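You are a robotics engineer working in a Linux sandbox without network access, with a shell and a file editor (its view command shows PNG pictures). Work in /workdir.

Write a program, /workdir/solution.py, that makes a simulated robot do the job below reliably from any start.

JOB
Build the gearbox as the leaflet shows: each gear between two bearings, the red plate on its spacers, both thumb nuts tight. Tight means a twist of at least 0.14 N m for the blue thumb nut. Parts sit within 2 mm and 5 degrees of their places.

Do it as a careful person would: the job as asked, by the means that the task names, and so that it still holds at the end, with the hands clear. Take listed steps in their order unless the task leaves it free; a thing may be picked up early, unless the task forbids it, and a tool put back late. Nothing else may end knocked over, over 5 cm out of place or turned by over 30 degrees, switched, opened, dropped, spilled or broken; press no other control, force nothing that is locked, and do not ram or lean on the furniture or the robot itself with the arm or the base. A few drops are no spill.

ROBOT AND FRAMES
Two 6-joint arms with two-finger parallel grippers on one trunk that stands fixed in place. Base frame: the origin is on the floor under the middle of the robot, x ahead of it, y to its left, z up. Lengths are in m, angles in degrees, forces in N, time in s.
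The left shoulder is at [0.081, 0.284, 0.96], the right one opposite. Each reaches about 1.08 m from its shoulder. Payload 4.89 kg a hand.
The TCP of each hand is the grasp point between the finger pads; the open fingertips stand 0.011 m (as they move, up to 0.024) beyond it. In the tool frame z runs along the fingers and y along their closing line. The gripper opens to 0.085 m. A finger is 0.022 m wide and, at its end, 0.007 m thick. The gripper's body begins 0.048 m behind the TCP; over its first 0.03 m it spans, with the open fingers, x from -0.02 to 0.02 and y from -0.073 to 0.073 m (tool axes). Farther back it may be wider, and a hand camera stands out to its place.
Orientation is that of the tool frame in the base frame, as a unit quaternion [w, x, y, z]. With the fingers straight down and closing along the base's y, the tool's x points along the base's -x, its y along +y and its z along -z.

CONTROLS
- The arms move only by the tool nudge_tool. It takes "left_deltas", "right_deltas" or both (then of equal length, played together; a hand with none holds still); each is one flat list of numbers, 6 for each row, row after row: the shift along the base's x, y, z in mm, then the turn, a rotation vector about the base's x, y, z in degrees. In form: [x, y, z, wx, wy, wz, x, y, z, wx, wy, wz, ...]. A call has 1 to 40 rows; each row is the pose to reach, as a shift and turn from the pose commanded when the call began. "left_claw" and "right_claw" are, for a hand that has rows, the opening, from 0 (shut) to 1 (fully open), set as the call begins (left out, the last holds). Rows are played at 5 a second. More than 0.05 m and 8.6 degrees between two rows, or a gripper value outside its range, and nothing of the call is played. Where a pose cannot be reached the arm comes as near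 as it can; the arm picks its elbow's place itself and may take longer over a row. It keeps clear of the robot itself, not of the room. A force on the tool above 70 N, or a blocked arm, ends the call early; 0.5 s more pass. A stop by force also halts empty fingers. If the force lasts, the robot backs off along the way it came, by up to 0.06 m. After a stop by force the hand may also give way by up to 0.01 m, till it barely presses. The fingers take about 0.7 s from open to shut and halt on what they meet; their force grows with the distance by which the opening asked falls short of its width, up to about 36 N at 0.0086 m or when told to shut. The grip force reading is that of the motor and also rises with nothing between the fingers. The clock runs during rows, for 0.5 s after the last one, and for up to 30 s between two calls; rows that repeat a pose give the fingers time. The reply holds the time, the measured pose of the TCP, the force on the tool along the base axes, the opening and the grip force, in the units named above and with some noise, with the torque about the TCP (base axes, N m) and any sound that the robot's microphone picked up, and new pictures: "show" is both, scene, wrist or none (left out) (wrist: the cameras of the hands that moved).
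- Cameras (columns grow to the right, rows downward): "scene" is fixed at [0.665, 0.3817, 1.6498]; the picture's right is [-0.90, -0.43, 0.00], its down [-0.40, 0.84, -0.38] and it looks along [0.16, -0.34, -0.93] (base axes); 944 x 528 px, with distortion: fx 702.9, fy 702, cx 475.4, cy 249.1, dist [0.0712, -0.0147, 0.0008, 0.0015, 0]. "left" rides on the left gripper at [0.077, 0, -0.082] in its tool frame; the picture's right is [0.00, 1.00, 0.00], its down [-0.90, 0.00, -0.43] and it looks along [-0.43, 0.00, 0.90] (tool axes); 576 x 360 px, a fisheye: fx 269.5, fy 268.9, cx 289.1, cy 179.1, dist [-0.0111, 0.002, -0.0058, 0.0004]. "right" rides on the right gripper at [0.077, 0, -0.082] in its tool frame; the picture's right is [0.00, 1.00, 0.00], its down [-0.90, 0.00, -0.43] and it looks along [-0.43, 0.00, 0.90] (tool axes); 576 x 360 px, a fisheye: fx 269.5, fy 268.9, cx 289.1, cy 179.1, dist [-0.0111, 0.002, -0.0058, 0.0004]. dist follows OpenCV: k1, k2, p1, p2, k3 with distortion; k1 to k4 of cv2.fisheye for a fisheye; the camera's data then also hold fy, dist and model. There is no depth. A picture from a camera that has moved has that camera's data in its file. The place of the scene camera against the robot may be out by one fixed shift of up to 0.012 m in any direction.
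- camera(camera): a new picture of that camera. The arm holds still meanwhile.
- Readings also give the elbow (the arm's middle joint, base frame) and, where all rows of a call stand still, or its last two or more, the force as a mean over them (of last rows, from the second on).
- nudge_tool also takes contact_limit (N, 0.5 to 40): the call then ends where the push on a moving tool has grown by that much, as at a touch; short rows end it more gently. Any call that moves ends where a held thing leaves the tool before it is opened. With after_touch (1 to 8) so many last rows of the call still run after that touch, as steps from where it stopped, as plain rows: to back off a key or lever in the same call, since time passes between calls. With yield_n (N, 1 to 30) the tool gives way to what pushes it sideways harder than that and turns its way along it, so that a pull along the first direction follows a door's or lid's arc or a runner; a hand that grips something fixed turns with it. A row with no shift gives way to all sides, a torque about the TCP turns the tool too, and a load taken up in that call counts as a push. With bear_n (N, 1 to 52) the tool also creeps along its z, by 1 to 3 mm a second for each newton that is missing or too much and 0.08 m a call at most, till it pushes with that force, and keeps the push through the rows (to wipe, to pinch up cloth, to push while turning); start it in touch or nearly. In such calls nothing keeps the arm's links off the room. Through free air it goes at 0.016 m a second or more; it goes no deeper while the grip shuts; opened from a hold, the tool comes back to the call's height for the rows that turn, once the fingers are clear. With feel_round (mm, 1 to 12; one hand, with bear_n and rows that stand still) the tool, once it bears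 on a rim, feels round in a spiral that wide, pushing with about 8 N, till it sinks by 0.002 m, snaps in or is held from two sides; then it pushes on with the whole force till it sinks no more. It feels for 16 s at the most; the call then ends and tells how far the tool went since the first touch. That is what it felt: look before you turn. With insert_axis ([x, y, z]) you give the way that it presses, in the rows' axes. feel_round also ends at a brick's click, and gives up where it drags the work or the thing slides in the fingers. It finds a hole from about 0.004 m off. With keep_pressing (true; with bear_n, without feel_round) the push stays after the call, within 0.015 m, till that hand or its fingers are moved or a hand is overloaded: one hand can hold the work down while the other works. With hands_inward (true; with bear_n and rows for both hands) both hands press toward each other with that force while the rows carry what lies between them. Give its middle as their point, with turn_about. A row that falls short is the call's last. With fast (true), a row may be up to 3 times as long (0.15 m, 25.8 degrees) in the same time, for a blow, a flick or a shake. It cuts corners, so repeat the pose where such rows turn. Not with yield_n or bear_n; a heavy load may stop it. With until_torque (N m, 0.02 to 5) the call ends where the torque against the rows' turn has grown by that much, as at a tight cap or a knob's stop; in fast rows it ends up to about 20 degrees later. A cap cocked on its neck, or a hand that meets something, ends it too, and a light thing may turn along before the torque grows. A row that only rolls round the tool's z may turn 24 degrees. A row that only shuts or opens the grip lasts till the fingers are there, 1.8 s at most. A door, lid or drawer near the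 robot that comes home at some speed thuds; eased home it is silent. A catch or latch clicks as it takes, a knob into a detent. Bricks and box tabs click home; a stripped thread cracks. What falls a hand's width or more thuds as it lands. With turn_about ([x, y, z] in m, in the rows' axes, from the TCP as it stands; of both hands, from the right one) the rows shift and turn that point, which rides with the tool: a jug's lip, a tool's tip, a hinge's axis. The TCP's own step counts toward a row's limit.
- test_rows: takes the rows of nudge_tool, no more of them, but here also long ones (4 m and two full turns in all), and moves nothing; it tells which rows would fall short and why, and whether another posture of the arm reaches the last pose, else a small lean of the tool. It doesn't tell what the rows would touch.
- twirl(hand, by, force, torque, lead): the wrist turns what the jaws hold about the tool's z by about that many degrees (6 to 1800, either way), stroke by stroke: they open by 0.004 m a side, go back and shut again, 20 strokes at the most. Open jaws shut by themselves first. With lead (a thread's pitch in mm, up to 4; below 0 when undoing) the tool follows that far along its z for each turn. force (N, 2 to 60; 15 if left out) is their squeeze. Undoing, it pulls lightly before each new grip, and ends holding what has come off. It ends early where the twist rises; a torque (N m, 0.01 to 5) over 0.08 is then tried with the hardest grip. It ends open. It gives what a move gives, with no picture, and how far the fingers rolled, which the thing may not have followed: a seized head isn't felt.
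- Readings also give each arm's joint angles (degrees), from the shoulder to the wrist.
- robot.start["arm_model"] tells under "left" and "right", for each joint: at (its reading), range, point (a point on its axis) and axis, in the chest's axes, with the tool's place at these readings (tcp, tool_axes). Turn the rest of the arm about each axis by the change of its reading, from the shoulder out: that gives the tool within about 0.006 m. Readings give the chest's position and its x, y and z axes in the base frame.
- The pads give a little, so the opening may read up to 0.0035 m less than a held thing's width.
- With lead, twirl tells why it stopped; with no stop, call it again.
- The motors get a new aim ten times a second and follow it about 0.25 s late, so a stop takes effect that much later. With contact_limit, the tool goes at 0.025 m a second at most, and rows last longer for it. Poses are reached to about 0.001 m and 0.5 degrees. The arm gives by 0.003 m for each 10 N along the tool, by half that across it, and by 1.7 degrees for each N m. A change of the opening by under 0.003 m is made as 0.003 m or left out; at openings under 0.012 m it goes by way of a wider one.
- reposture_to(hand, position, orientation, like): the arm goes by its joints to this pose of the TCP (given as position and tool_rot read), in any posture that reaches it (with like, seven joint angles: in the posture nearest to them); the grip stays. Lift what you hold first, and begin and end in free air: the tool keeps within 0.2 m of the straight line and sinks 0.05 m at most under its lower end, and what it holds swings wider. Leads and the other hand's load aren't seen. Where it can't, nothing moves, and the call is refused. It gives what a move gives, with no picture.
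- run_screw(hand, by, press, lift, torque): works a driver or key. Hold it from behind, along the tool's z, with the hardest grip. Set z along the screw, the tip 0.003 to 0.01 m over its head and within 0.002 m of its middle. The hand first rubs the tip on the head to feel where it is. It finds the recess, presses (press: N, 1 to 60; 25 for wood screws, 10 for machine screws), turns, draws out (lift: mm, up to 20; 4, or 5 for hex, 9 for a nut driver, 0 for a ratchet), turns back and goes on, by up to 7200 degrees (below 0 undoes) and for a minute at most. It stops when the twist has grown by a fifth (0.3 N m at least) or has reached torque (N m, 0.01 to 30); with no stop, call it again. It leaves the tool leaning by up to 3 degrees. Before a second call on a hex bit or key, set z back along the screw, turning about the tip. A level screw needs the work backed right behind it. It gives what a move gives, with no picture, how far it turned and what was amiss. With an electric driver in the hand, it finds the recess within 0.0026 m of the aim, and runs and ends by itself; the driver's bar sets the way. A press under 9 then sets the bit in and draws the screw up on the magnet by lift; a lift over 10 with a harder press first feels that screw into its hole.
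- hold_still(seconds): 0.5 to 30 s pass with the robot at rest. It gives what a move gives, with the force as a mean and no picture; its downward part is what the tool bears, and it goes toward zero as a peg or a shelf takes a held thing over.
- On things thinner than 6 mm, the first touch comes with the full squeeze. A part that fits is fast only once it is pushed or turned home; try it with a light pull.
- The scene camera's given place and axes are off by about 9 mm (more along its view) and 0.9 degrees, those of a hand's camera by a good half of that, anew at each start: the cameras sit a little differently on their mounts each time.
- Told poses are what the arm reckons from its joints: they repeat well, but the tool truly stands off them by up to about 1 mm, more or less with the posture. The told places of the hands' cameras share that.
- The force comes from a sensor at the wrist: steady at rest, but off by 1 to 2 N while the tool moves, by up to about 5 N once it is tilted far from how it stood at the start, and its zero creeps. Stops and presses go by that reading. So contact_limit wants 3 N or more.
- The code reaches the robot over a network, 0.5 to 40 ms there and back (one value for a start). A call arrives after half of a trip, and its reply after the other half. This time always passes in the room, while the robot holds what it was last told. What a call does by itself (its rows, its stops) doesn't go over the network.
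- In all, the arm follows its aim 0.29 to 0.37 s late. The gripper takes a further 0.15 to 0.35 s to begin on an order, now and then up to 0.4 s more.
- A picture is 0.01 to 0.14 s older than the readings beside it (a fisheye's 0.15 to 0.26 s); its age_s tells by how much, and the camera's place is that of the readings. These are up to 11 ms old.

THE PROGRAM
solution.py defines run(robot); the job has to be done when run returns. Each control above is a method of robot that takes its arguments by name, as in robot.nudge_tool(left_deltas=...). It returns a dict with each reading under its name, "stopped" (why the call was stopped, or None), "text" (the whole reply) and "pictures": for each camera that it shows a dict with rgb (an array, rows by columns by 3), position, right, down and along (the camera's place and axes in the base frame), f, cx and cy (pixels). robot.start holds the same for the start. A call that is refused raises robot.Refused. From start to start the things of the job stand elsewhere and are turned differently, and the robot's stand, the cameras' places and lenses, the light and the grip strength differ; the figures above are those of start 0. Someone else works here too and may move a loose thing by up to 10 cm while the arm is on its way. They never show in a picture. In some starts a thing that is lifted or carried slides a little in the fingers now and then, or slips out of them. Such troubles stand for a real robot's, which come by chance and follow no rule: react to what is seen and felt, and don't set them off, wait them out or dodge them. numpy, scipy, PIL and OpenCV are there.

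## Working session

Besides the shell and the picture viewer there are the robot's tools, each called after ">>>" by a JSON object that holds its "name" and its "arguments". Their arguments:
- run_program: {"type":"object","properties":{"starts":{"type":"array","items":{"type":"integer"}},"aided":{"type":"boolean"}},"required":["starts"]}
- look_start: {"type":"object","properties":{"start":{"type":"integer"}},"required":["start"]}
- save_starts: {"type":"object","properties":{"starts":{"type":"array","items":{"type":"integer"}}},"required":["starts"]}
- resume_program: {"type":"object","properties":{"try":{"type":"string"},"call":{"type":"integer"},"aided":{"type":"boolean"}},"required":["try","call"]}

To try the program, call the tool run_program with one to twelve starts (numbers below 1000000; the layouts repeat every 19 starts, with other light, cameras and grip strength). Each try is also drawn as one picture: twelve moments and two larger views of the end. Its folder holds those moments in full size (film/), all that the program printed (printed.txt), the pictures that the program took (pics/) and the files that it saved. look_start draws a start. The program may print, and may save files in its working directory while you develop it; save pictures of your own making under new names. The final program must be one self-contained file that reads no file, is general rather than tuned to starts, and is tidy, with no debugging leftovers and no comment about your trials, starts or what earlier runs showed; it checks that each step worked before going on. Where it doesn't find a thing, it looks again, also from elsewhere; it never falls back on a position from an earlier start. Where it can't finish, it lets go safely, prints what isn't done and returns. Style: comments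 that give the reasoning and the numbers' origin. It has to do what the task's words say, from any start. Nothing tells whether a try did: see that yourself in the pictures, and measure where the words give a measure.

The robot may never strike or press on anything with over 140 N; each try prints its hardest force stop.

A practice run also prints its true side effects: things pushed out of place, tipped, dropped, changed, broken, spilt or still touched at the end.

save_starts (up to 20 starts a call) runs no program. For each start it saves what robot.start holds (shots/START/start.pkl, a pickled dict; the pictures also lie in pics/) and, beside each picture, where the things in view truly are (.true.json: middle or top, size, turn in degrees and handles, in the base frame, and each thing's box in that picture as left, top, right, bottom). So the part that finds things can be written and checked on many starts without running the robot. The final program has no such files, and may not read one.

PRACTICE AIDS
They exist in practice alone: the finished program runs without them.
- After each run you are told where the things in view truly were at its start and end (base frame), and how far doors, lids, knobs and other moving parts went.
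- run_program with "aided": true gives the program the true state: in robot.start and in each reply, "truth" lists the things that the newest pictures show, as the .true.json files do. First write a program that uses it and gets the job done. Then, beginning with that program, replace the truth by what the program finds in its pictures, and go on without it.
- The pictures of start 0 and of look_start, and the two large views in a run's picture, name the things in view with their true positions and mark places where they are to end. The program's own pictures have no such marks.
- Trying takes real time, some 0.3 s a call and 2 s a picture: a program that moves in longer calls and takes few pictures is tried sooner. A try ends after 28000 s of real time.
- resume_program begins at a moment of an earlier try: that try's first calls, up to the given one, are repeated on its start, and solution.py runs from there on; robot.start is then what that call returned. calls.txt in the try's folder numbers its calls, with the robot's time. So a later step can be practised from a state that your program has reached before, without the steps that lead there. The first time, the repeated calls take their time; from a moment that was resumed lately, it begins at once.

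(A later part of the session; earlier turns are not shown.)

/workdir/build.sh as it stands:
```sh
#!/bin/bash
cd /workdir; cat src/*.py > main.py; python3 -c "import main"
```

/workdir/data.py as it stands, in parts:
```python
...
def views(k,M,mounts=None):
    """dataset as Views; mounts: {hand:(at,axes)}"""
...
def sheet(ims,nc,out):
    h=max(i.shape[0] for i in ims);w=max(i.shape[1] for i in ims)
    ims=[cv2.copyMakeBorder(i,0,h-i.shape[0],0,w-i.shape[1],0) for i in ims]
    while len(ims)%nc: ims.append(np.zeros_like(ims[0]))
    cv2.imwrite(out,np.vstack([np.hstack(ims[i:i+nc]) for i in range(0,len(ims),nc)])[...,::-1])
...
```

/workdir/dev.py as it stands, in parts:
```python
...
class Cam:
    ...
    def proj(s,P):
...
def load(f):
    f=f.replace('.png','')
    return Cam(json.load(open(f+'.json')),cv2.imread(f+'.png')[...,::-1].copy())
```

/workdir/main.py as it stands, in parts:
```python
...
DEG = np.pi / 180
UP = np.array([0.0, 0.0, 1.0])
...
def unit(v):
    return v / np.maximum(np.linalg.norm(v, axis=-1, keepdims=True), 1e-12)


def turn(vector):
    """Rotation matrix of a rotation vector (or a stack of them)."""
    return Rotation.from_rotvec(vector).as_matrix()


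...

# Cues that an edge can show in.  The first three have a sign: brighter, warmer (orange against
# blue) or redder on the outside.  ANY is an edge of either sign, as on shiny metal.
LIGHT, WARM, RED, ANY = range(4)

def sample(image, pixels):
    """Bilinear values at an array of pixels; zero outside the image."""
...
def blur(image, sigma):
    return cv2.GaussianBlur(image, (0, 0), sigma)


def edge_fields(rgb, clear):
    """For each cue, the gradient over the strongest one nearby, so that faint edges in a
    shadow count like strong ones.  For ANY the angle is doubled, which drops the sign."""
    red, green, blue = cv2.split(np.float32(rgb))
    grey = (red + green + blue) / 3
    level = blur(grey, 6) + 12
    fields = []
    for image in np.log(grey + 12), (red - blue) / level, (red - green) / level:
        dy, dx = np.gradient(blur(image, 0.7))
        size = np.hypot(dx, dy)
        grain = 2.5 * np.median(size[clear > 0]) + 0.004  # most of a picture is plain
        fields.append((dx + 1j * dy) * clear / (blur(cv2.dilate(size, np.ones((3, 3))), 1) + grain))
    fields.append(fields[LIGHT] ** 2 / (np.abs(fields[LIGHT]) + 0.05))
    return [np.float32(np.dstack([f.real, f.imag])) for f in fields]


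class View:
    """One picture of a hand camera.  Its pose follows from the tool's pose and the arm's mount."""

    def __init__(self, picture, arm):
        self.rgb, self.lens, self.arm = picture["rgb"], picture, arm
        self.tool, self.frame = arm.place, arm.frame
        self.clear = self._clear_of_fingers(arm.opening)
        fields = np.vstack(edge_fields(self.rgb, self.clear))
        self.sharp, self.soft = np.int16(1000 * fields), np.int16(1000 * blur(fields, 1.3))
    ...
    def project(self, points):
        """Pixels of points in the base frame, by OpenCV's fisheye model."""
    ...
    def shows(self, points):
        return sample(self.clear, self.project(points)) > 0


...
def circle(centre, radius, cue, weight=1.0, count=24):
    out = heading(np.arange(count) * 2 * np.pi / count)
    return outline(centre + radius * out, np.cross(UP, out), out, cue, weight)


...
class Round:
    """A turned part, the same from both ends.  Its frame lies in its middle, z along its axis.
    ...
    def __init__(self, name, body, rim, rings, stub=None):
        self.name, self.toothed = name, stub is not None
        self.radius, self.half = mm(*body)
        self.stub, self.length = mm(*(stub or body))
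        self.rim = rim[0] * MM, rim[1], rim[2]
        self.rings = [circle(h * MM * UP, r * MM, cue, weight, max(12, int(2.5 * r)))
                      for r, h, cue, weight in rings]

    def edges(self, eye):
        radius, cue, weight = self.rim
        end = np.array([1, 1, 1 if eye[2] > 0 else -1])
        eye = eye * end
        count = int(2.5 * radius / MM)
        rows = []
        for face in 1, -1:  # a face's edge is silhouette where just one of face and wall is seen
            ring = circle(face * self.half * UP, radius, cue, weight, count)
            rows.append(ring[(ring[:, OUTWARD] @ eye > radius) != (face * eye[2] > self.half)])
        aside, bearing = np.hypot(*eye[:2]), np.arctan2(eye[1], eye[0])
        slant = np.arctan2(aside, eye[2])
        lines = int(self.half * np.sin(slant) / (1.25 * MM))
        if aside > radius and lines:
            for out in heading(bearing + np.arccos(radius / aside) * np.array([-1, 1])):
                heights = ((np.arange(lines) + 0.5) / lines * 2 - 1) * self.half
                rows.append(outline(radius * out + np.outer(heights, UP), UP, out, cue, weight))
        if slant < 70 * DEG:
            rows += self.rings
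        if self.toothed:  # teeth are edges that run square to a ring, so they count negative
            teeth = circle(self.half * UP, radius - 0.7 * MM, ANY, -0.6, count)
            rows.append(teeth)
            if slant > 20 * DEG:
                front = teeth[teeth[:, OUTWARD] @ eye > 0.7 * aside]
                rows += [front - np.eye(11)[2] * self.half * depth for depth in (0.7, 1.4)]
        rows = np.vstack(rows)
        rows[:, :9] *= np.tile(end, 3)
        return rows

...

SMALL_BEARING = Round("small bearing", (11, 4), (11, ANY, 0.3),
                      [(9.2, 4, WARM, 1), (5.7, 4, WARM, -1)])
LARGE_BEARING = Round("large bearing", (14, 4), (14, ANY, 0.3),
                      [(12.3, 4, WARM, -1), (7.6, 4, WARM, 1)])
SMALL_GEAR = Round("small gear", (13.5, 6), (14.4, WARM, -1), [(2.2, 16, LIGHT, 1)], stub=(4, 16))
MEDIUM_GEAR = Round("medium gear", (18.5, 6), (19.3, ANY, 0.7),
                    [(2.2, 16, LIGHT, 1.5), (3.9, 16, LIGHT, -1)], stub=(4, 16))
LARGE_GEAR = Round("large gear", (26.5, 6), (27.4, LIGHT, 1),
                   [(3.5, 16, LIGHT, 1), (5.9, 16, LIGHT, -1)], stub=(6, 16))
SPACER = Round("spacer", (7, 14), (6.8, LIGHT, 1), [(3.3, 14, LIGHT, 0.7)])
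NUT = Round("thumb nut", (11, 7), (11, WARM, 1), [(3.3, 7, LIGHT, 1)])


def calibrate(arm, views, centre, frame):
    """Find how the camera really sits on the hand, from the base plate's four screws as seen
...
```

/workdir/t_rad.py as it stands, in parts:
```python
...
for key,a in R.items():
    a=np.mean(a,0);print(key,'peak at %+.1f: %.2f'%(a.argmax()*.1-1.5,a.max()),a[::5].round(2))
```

```bash
cd /workdir; python3 - <<'E'
s=open('/workdir/src/10_view.py').read()
s=s.replace('''# Cues that an edge can show in.  The first three have a sign: brighter, warmer (orange against
# blue) or redder on the outside.  ANY is an edge of either sign, as on shiny metal.
LIGHT, WARM, RED, ANY = range(4)''','''# Cues that an edge can show in.  The first four have a sign: brighter, warmer (orange against
# blue), redder or busier (as gear teeth are) on the outside.  ANY is an edge of either sign.
LIGHT, WARM, RED, BUSY, ANY = range(5)''')
a=s.index('def edge_fields');b=s.index('class View')
s=s[:a]+'''def cue_images(rgb):
    """The signed cues, as ratios, which a shadow does not change."""
    red, green, blue = cv2.split(np.float32(rgb))
    grey = (red + green + blue) / 3
    light, level = np.log(grey + 12), blur(grey, 6) + 12
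    slope = np.hypot(*np.gradient(blur(light, 0.7)))
    busy = np.log(1 + blur(slope, 1.3) / (np.median(slope) + 0.003))
    return light, (red - blue) / level, (red - green) / level, busy


def edge_fields(rgb, clear):
    """For each cue, the gradient over the strongest one nearby, so that faint edges count like
    strong ones.  For ANY the angle is doubled, which drops the sign."""
    fields = []
    for image in cue_images(rgb):
        dy, dx = np.gradient(blur(image, 0.7))
        size = np.hypot(dx, dy)
        grain = 2.5 * np.median(size[clear > 0]) + 0.004  # most of a picture is plain
        fields.append((dx + 1j * dy) * clear / (blur(cv2.dilate(size, np.ones((3, 3))), 1) + grain))
    fields.append(fields[LIGHT] ** 2 / (np.abs(fields[LIGHT]) + 0.05))
    return [np.float32(np.dstack([f.real, f.imag])) for f in fields]


'''+s[b:]
open('/workdir/src/10_view.py','w').write(s)
s=open('/workdir/src/20_kit.py').read()
a=s.index('        if self.toothed');b=s.index('        rows = np.vstack(rows)\n        rows[:, :9]')
s=s[:a]+s[b:]
s=s.replace("self.name, self.toothed = name, stub is not None","self.name = name")
a=s.index('SMALL_BEARING = ')
s=s[:a]+'''SMALL_BEARING = Round("small bearing", (11, 4), (11, ANY, 0.3),
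                      [(8.9, 4, WARM, 1), (5.8, 4, WARM, -1)])
LARGE_BEARING = Round("large bearing", (14, 4), (14, ANY, 0.3),
                      [(11.9, 4, WARM, -1), (7.8, 4, WARM, 1)])
SMALL_GEAR = Round("small gear", (13.5, 6), (14.2, WARM, -1), [(1.8, 16, LIGHT, 1), (5.5, 7.5, WARM, 1)], stub=(4, 16))
MEDIUM_GEAR = Round("medium gear", (18.5, 6), (21, BUSY, -1),
                    [(1.8, 16, LIGHT, 1.5), (4, 16, LIGHT, -1), (17.5, 6, BUSY, 1), (7, 9, BUSY, -1)], stub=(4, 16))
LARGE_GEAR = Round("large gear", (26.5, 6), (27.4, LIGHT, 1),
                   [(2.9, 16, LIGHT, 1), (5.9, 16, LIGHT, -1), (25.5, 6, BUSY, 1)], stub=(6, 16))
SPACER = Round("spacer", (7, 14), (6.7, LIGHT, 1), [(3.1, 14, LIGHT, 0.7)])
NUT = Round("thumb nut", (11, 7), (10.5, WARM, 1), [(3, 7, LIGHT, 1)])


'''
open('/workdir/src/20_kit.py','w').write(s)
E
./build.sh; sed -i 's/print(key,/print(*key,/' t_rad.py; python3 t_rad.py; python3 - <<'E'
import data,main as M,numpy as np,cv2,pickle
from main import *
MT=pickle.load(open('mounts.pkl','rb'));ims=[]
for k in (1,3,8,13):
    T,b,V,arms=data.views(k,M,MT[k])
    for t in T:
        if 'nut' not in t['name']: continue
        c=np.array(t['centre']);vs=sorted([v for v in V if v.shows(c) and np.linalg.norm(v.eye-c)<0.27],key=lambda v:unit(v.eye-c)[2])[:2]
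        for v in vs:
            u=v.project(c);ims.append(cv2.resize(cv2.getRectSubPix(v.rgb,(44,44),tuple(map(float,u))),(220,220),interpolation=cv2.INTER_CUBIC))
data.sheet(ims,8,'v/a.png')
E
```

```text
thumb nut 38 bias [-0.43  0.05] sd [0.28 0.21] max [1.   0.45] match 0.69 min 0.64
spacer 72 bias [-0.05  0.08] sd [0.34 0.24] max [0.9  0.73] match 0.74 min 0.65
large bearing 19 bias [-0.02  0.04] sd [0.27 0.12] max [0.66 0.26] match 0.76 min 0.73
large gear 32 bias [ 0.42 -0.04] sd [0.36 0.22] max [1.09 0.65] match 0.65 min 0.62
medium gear 38 bias [-0.02  0.07] sd [0.24 0.23] max [0.59 0.68] match 0.48 min 0.34
small bearing 19 bias [0.07 0.14] sd [0.22 0.24] max [0.46 0.57] match 0.72 min 0.68
small gear 34 bias [-0.14  0.07] sd [0.3  0.26] max [0.85 0.57] match 0.74 min 0.69
thumb nut 10.5 7.0 1 peak at -0.2: 0.89 [0.62 0.77 0.87 0.87 0.77 0.59 0.4 ]
thumb nut 10.5 -7.0 1 peak at -1.2: 0.84 [0.83 0.83 0.75 0.62 0.46 0.31 0.19]
thumb nut 10.5 side 1 peak at +0.3: 0.88 [0.53 0.65 0.77 0.86 0.88 0.8  0.65]
thumb nut 3.0 7.0 0 peak at +0.0: 0.77 [0.24 0.47 0.68 0.77 0.67 0.45 0.23]
spacer 6.7 14.0 0 peak at +0.0: 0.88 [0.12 0.37 0.71 0.88 0.74 0.46 0.21]
spacer 6.7 -14.0 0 peak at -0.2: 0.86 [0.19 0.5  0.79 0.85 0.66 0.38 0.19]
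spacer 6.7 side 0 peak at +0.0: 0.86 [0.24 0.48 0.74 0.86 0.73 0.48 0.24]
spacer 3.1 14.0 0 peak at +0.0: 0.82 [0.16 0.41 0.69 0.82 0.72 0.47 0.23]
large bearing 14.0 4.0 4 peak at -0.1: 0.32 [0.18 0.25 0.31 0.32 0.28 0.2  0.1 ]
large bearing 14.0 -4.0 4 peak at +0.0: 0.51 [0.24 0.28 0.43 0.51 0.39 0.21 0.1 ]
large bearing 14.0 side 4 peak at -1.4: 0.24 [0.24 0.22 0.04 0.07 0.21 0.19 0.07]
large bearing 11.9 4.0 1 peak at -0.1: 0.93 [0.38 0.68 0.88 0.93 0.82 0.63 0.41]
large bearing 7.8 4.0 1 peak at +0.0: 0.93 [0.49 0.66 0.84 0.93 0.86 0.64 0.32]
large gear 27.4 6.0 0 peak at +0.0: 0.75 [0.25 0.47 0.67 0.75 0.67 0.49 0.29]
large gear 27.4 -6.0 0 peak at -0.3: 0.65 [0.37 0.54 0.64 0.61 0.47 0.32 0.24]
large gear 27.4 side 0 peak at +0.3: 0.82 [-0.17  0.08  0.45  0.76  0.8   0.58  0.31]
large gear 2.9 16.0 0 peak at +0.0: 0.74 [0.23 0.46 0.66 0.74 0.64 0.43 0.15]
large gear 5.9 16.0 0 peak at +0.0: 0.69 [-0.18  0.18  0.53  0.69  0.55  0.26  0.02]
large gear 25.5 6.0 3 peak at -0.3: 0.63 [0.36 0.53 0.62 0.62 0.54 0.38 0.18]
medium gear 21.0 6.0 3 peak at +0.0: 0.49 [0.05 0.28 0.44 0.49 0.43 0.32 0.2 ]
medium gear 21.0 -6.0 3 peak at -0.8: 0.35 [0.29 0.34 0.34 0.28 0.18 0.09 0.05]
medium gear 21.0 side 3 peak at +0.0: 0.46 [0.15 0.31 0.43 0.46 0.41 0.3  0.18]
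medium gear 1.8 16.0 0 peak at +0.0: 0.79 [ 0.11  0.39  0.68  0.79  0.61  0.24 -0.16]
medium gear 4.0 16.0 0 peak at +0.0: 0.45 [-0.48 -0.07  0.29  0.45  0.33  0.1  -0.07]
medium gear 17.5 6.0 3 peak at +0.0: 0.51 [0.08 0.28 0.44 0.51 0.44 0.29 0.07]
medium gear 7.0 9.0 3 peak at +0.4: 0.52 [0.22 0.3  0.41 0.49 0.52 0.46 0.35]
small bearing 11.0 4.0 4 peak at -1.5: 0.43 [0.43 0.4  0.35 0.29 0.21 0.1  0.02]
small bearing 11.0 -4.0 4 peak at -0.2: 0.38 [0.25 0.24 0.34 0.37 0.27 0.17 0.13]
small bearing 11.0 side 4 peak at +0.2: 0.24 [ 0.14  0.07  0.15  0.23  0.22  0.11 -0.  ]
small bearing 8.9 4.0 1 peak at +0.0: 0.91 [-0.01  0.47  0.8   0.91  0.83  0.64  0.43]
small bearing 5.8 4.0 1 peak at +0.0: 0.91 [ 0.3   0.57  0.8   0.91  0.81  0.48 -0.01]
small gear 14.2 6.0 1 peak at -0.2: 0.84 [0.63 0.75 0.83 0.83 0.76 0.62 0.45]
small gear 14.2 -6.0 1 peak at -0.1: 0.82 [0.63 0.72 0.8  0.82 0.75 0.62 0.45]
small gear 14.2 side 1 peak at +0.4: 0.88 [0.5  0.59 0.72 0.84 0.88 0.79 0.61]
small gear 1.8 16.0 0 peak at +0.0: 0.78 [ 0.11  0.38  0.66  0.78  0.59  0.21 -0.17]
small gear 5.5 7.5 1 peak at +0.7: 0.84 [0.01 0.25 0.49 0.7  0.83 0.82 0.68]
```

View /workdir/v/a.png

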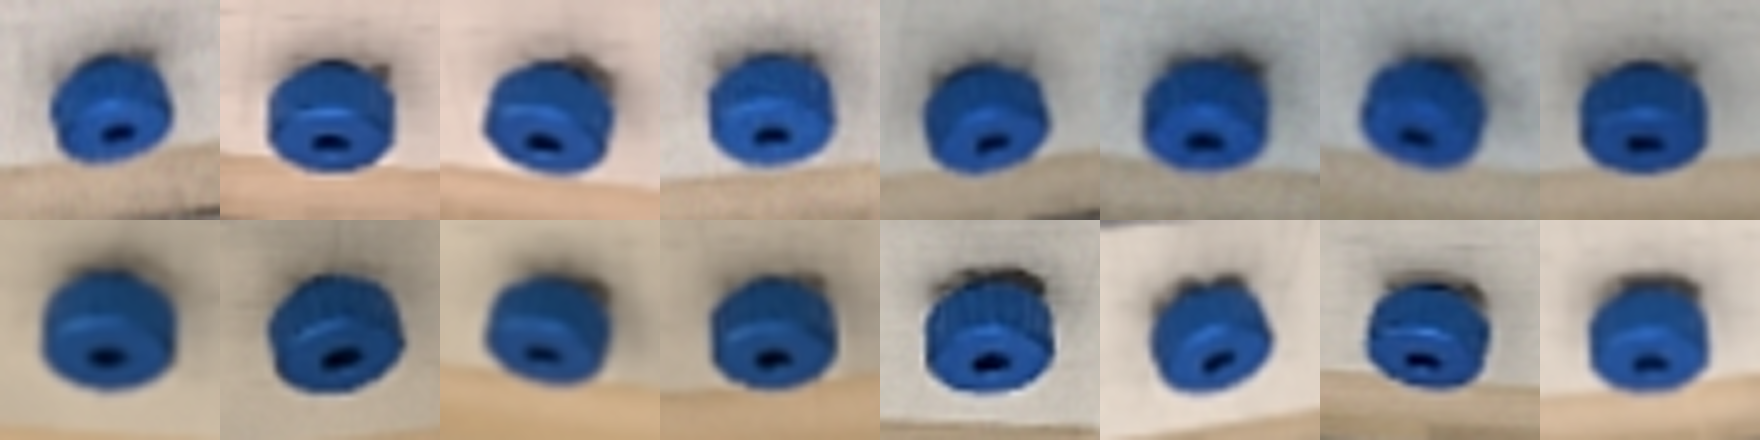

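```bash
cd /workdir; python3 - <<'E'
import data,main as M,numpy as np,cv2,pickle
from main import *
MT=pickle.load(open('mounts.pkl','rb'));acc={};ims=[]
# mean plan views of the bare board fixtures, the red plate and the base
def plan(v,c,hx,hy,res):
    gx=np.arange(hx,-hx-1e-9,-res);gy=np.arange(hy,-hy-1e-9,-res)
    P=c+gx[:,None,None]*[1,0,0]+gy[None,:,None]*[0,1,0]
    uv=v.project(P);return np.float32(sample(v.rgb,uv)),sample(v.clear,uv)
for k in range(19):
    T,b,V,arms=data.views(k,M,MT[k])
    im,cl=plan(V[0],b+[0.15,0,-0.008],0.13,0.45,0.002);im=np.uint8(im)
    for x in(.17,.185,.2): im[int(round((.28-x)/.002)),::4]=(0,255,0)
    cv2.putText(im,str(k),(3,14),0,.5,(255,255,0));ims.append(im)
    for v in V:
        off=MT[k][v.hand+'_base'][0]-b-[.035,0,.008]
        for key,c,hx,hy in(('plate',[-.085,0,.017],.04,.1),('rails',[-.085,0,.008],.04,.1),('pegs',[-.075,-.18,.014],.04,.1),('pegs0',[-.075,-.18,.0],.04,.1)):
            c=b+c+off
            if np.linalg.norm(v.eye-c)<0.24:
                im,cl=plan(v,c,hx,hy,0.00025);a=acc.setdefault(key,[0,0]);w=cl[...,None].astype(np.float32);a[0]=a[0]+w*im/np.median(im[cl>0]) if cl.any() else a[0];a[1]=a[1]+w
data.sheet(ims,4,'v/a.png')
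out=[]
for key,a in acc.items():
    im=np.uint8(np.clip(a[0]/(a[1]+1e-3)*150,0,255));im[::40,::40]=(0,255,0);im[1::40,::40]=(0,255,0);out.append(im)
data.sheet(out,2,'v/b.png')
E
```

```text
(no output)
```

View /workdir/v/a.png

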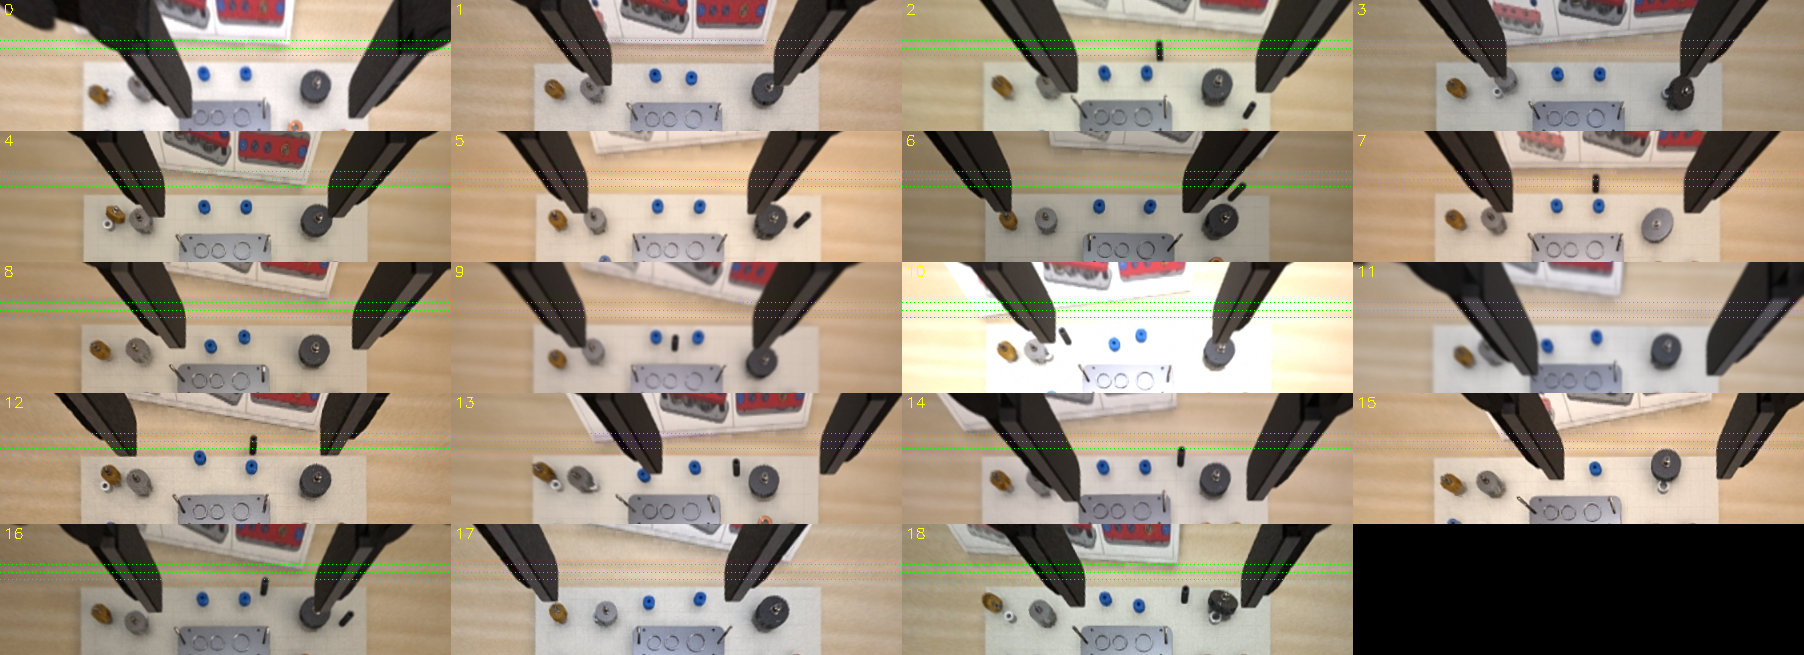

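View /workdir/v/b.png

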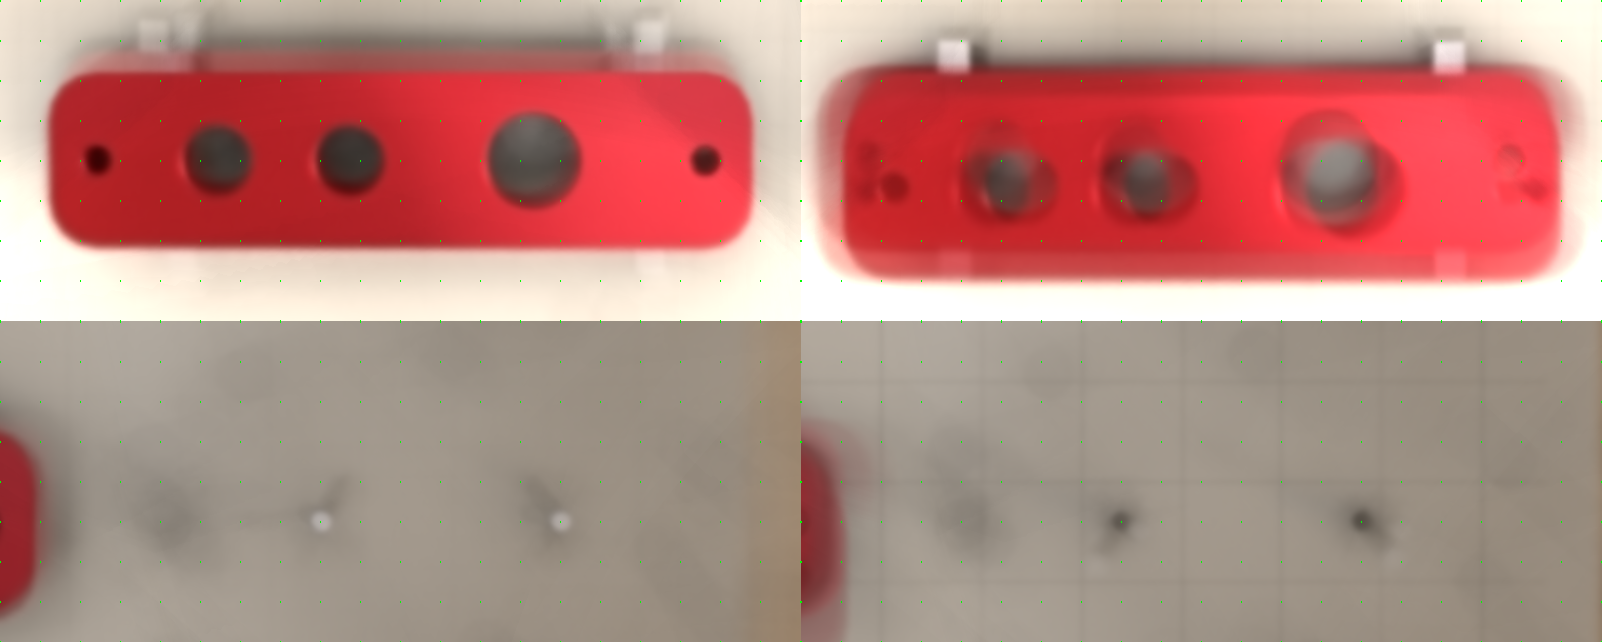

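```bash
cd /workdir; python3 - <<'E'
import data,main as M,numpy as np,cv2,pickle
from main import *
MT=pickle.load(open('mounts.pkl','rb'))
for k in (1,4,13):
    T,b,V,arms=data.views(k,M,MT[k]);best=[]
    vs=[v for v in V if v.tag in('survey','overview','cal')]
    ys=np.arange(-.1,.1,.002);ss=np.arange(0.02,0.16,.002)
    for x0 in np.arange(.17,.24,.004):
      for yaw in np.arange(-14,15,2)*DEG:
        for sl in np.arange(45,86,4)*DEG:
            R=turn(UP*yaw);P=b+[x0,0,-.008]+ys[:,None,None]*R[:,1]+ss[None,:,None]*(R[:,0]*np.cos(sl)+UP*np.sin(sl))
            P=P[::3,::3];ims=[];ws=[]
            for v in vs:
                uv=v.project(P);c=np.float32(sample(v.rgb,uv));ims.append((c[...,0]-c[...,1])/(c.sum(-1)+20));ws.append(sample(v.clear,uv))
            ims=np.array(ims);ws=np.array(ws,float);m=(ims*ws).sum(0)/(ws.sum(0)+1e-6)
            best.append((((ims-m)**2*ws).sum()/(((ims-m.mean())**2*ws).sum()),x0,yaw/DEG,sl/DEG))
    print(k,np.round(sorted(best)[:2],3))
E
```

```text
1 [[ 4.50e-02  2.02e-01 -2.00e+00  7.30e+01]
 [ 4.60e-02  1.90e-01 -2.00e+00  6.10e+01]]
4 [[ 3.80e-02  1.82e-01 -4.00e+00  5.70e+01]
 [ 3.90e-02  1.86e-01 -6.00e+00  6.10e+01]]
13 [[2.1e-02 1.9e-01 2.0e+00 6.1e+01]
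 [2.2e-02 1.9e-01 4.0e+00 6.1e+01]]
```

```bash
cd /workdir; ls runs/006_start1/film | tr '\n' ' '; python3 - <<'E'
import data,main as M,numpy as np,cv2,pickle,dev,glob
from main import *
import pickle
ims=[]
for k in range(19):
    s=pickle.load(open(f'shots/{k}/start.pkl','rb'));p=s['pictures']['scene'];c=dev.Cam(p,p['rgb'])
    for h in('left','right'):
        w,x,y,z=s[h+'_tool_rot'];R=Rotation.from_quat([x,y,z,w]).as_matrix();t=np.array(s[h+'_position'])
        u=c.proj(t+R@[0.03,0,-.07]);d=unit(c.p-t)
        if 90<u[0]<850 and 90<u[1]<440 and d[2]<0.85:
            im=cv2.resize(p['rgb'],None,fx=2,fy=2,interpolation=cv2.INTER_CUBIC);im=np.uint8(255*(im/255.)**.55)
            for q,col in (([0,0,0],(255,0,0)),([.077,0,-.082],(0,255,0)),([.1,.025,-.065],(255,255,0)),([.1,-.025,-.065],(255,255,0)),([.1,.025,-.11],(0,255,255)),([.1,-.025,-.11],(0,255,255))):
                cv2.circle(im,tuple(np.int32(2*c.proj(t+R@q))),2,col,-1)
            ims.append((d[2],cv2.getRectSubPix(im,(400,400),tuple(map(float,2*u)))))
ims.sort(key=lambda a:a[0]);print([round(a[0],2) for a in ims])
data.sheet([a[1] for a in ims[:8]],4,'v/a.png')
E
```

```text
00_0s.png 01_17s.png 02_34s.png 03_51s.png 04_67s.png 05_84s.png 06_104s.png 07_125s.png 08_147s.png 09_177s.png 10_214s.png 11_250s.png [np.float64(0.49), np.float64(0.7), np.float64(0.78), np.float64(0.8), np.float64(0.82), np.float64(0.82)]
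```

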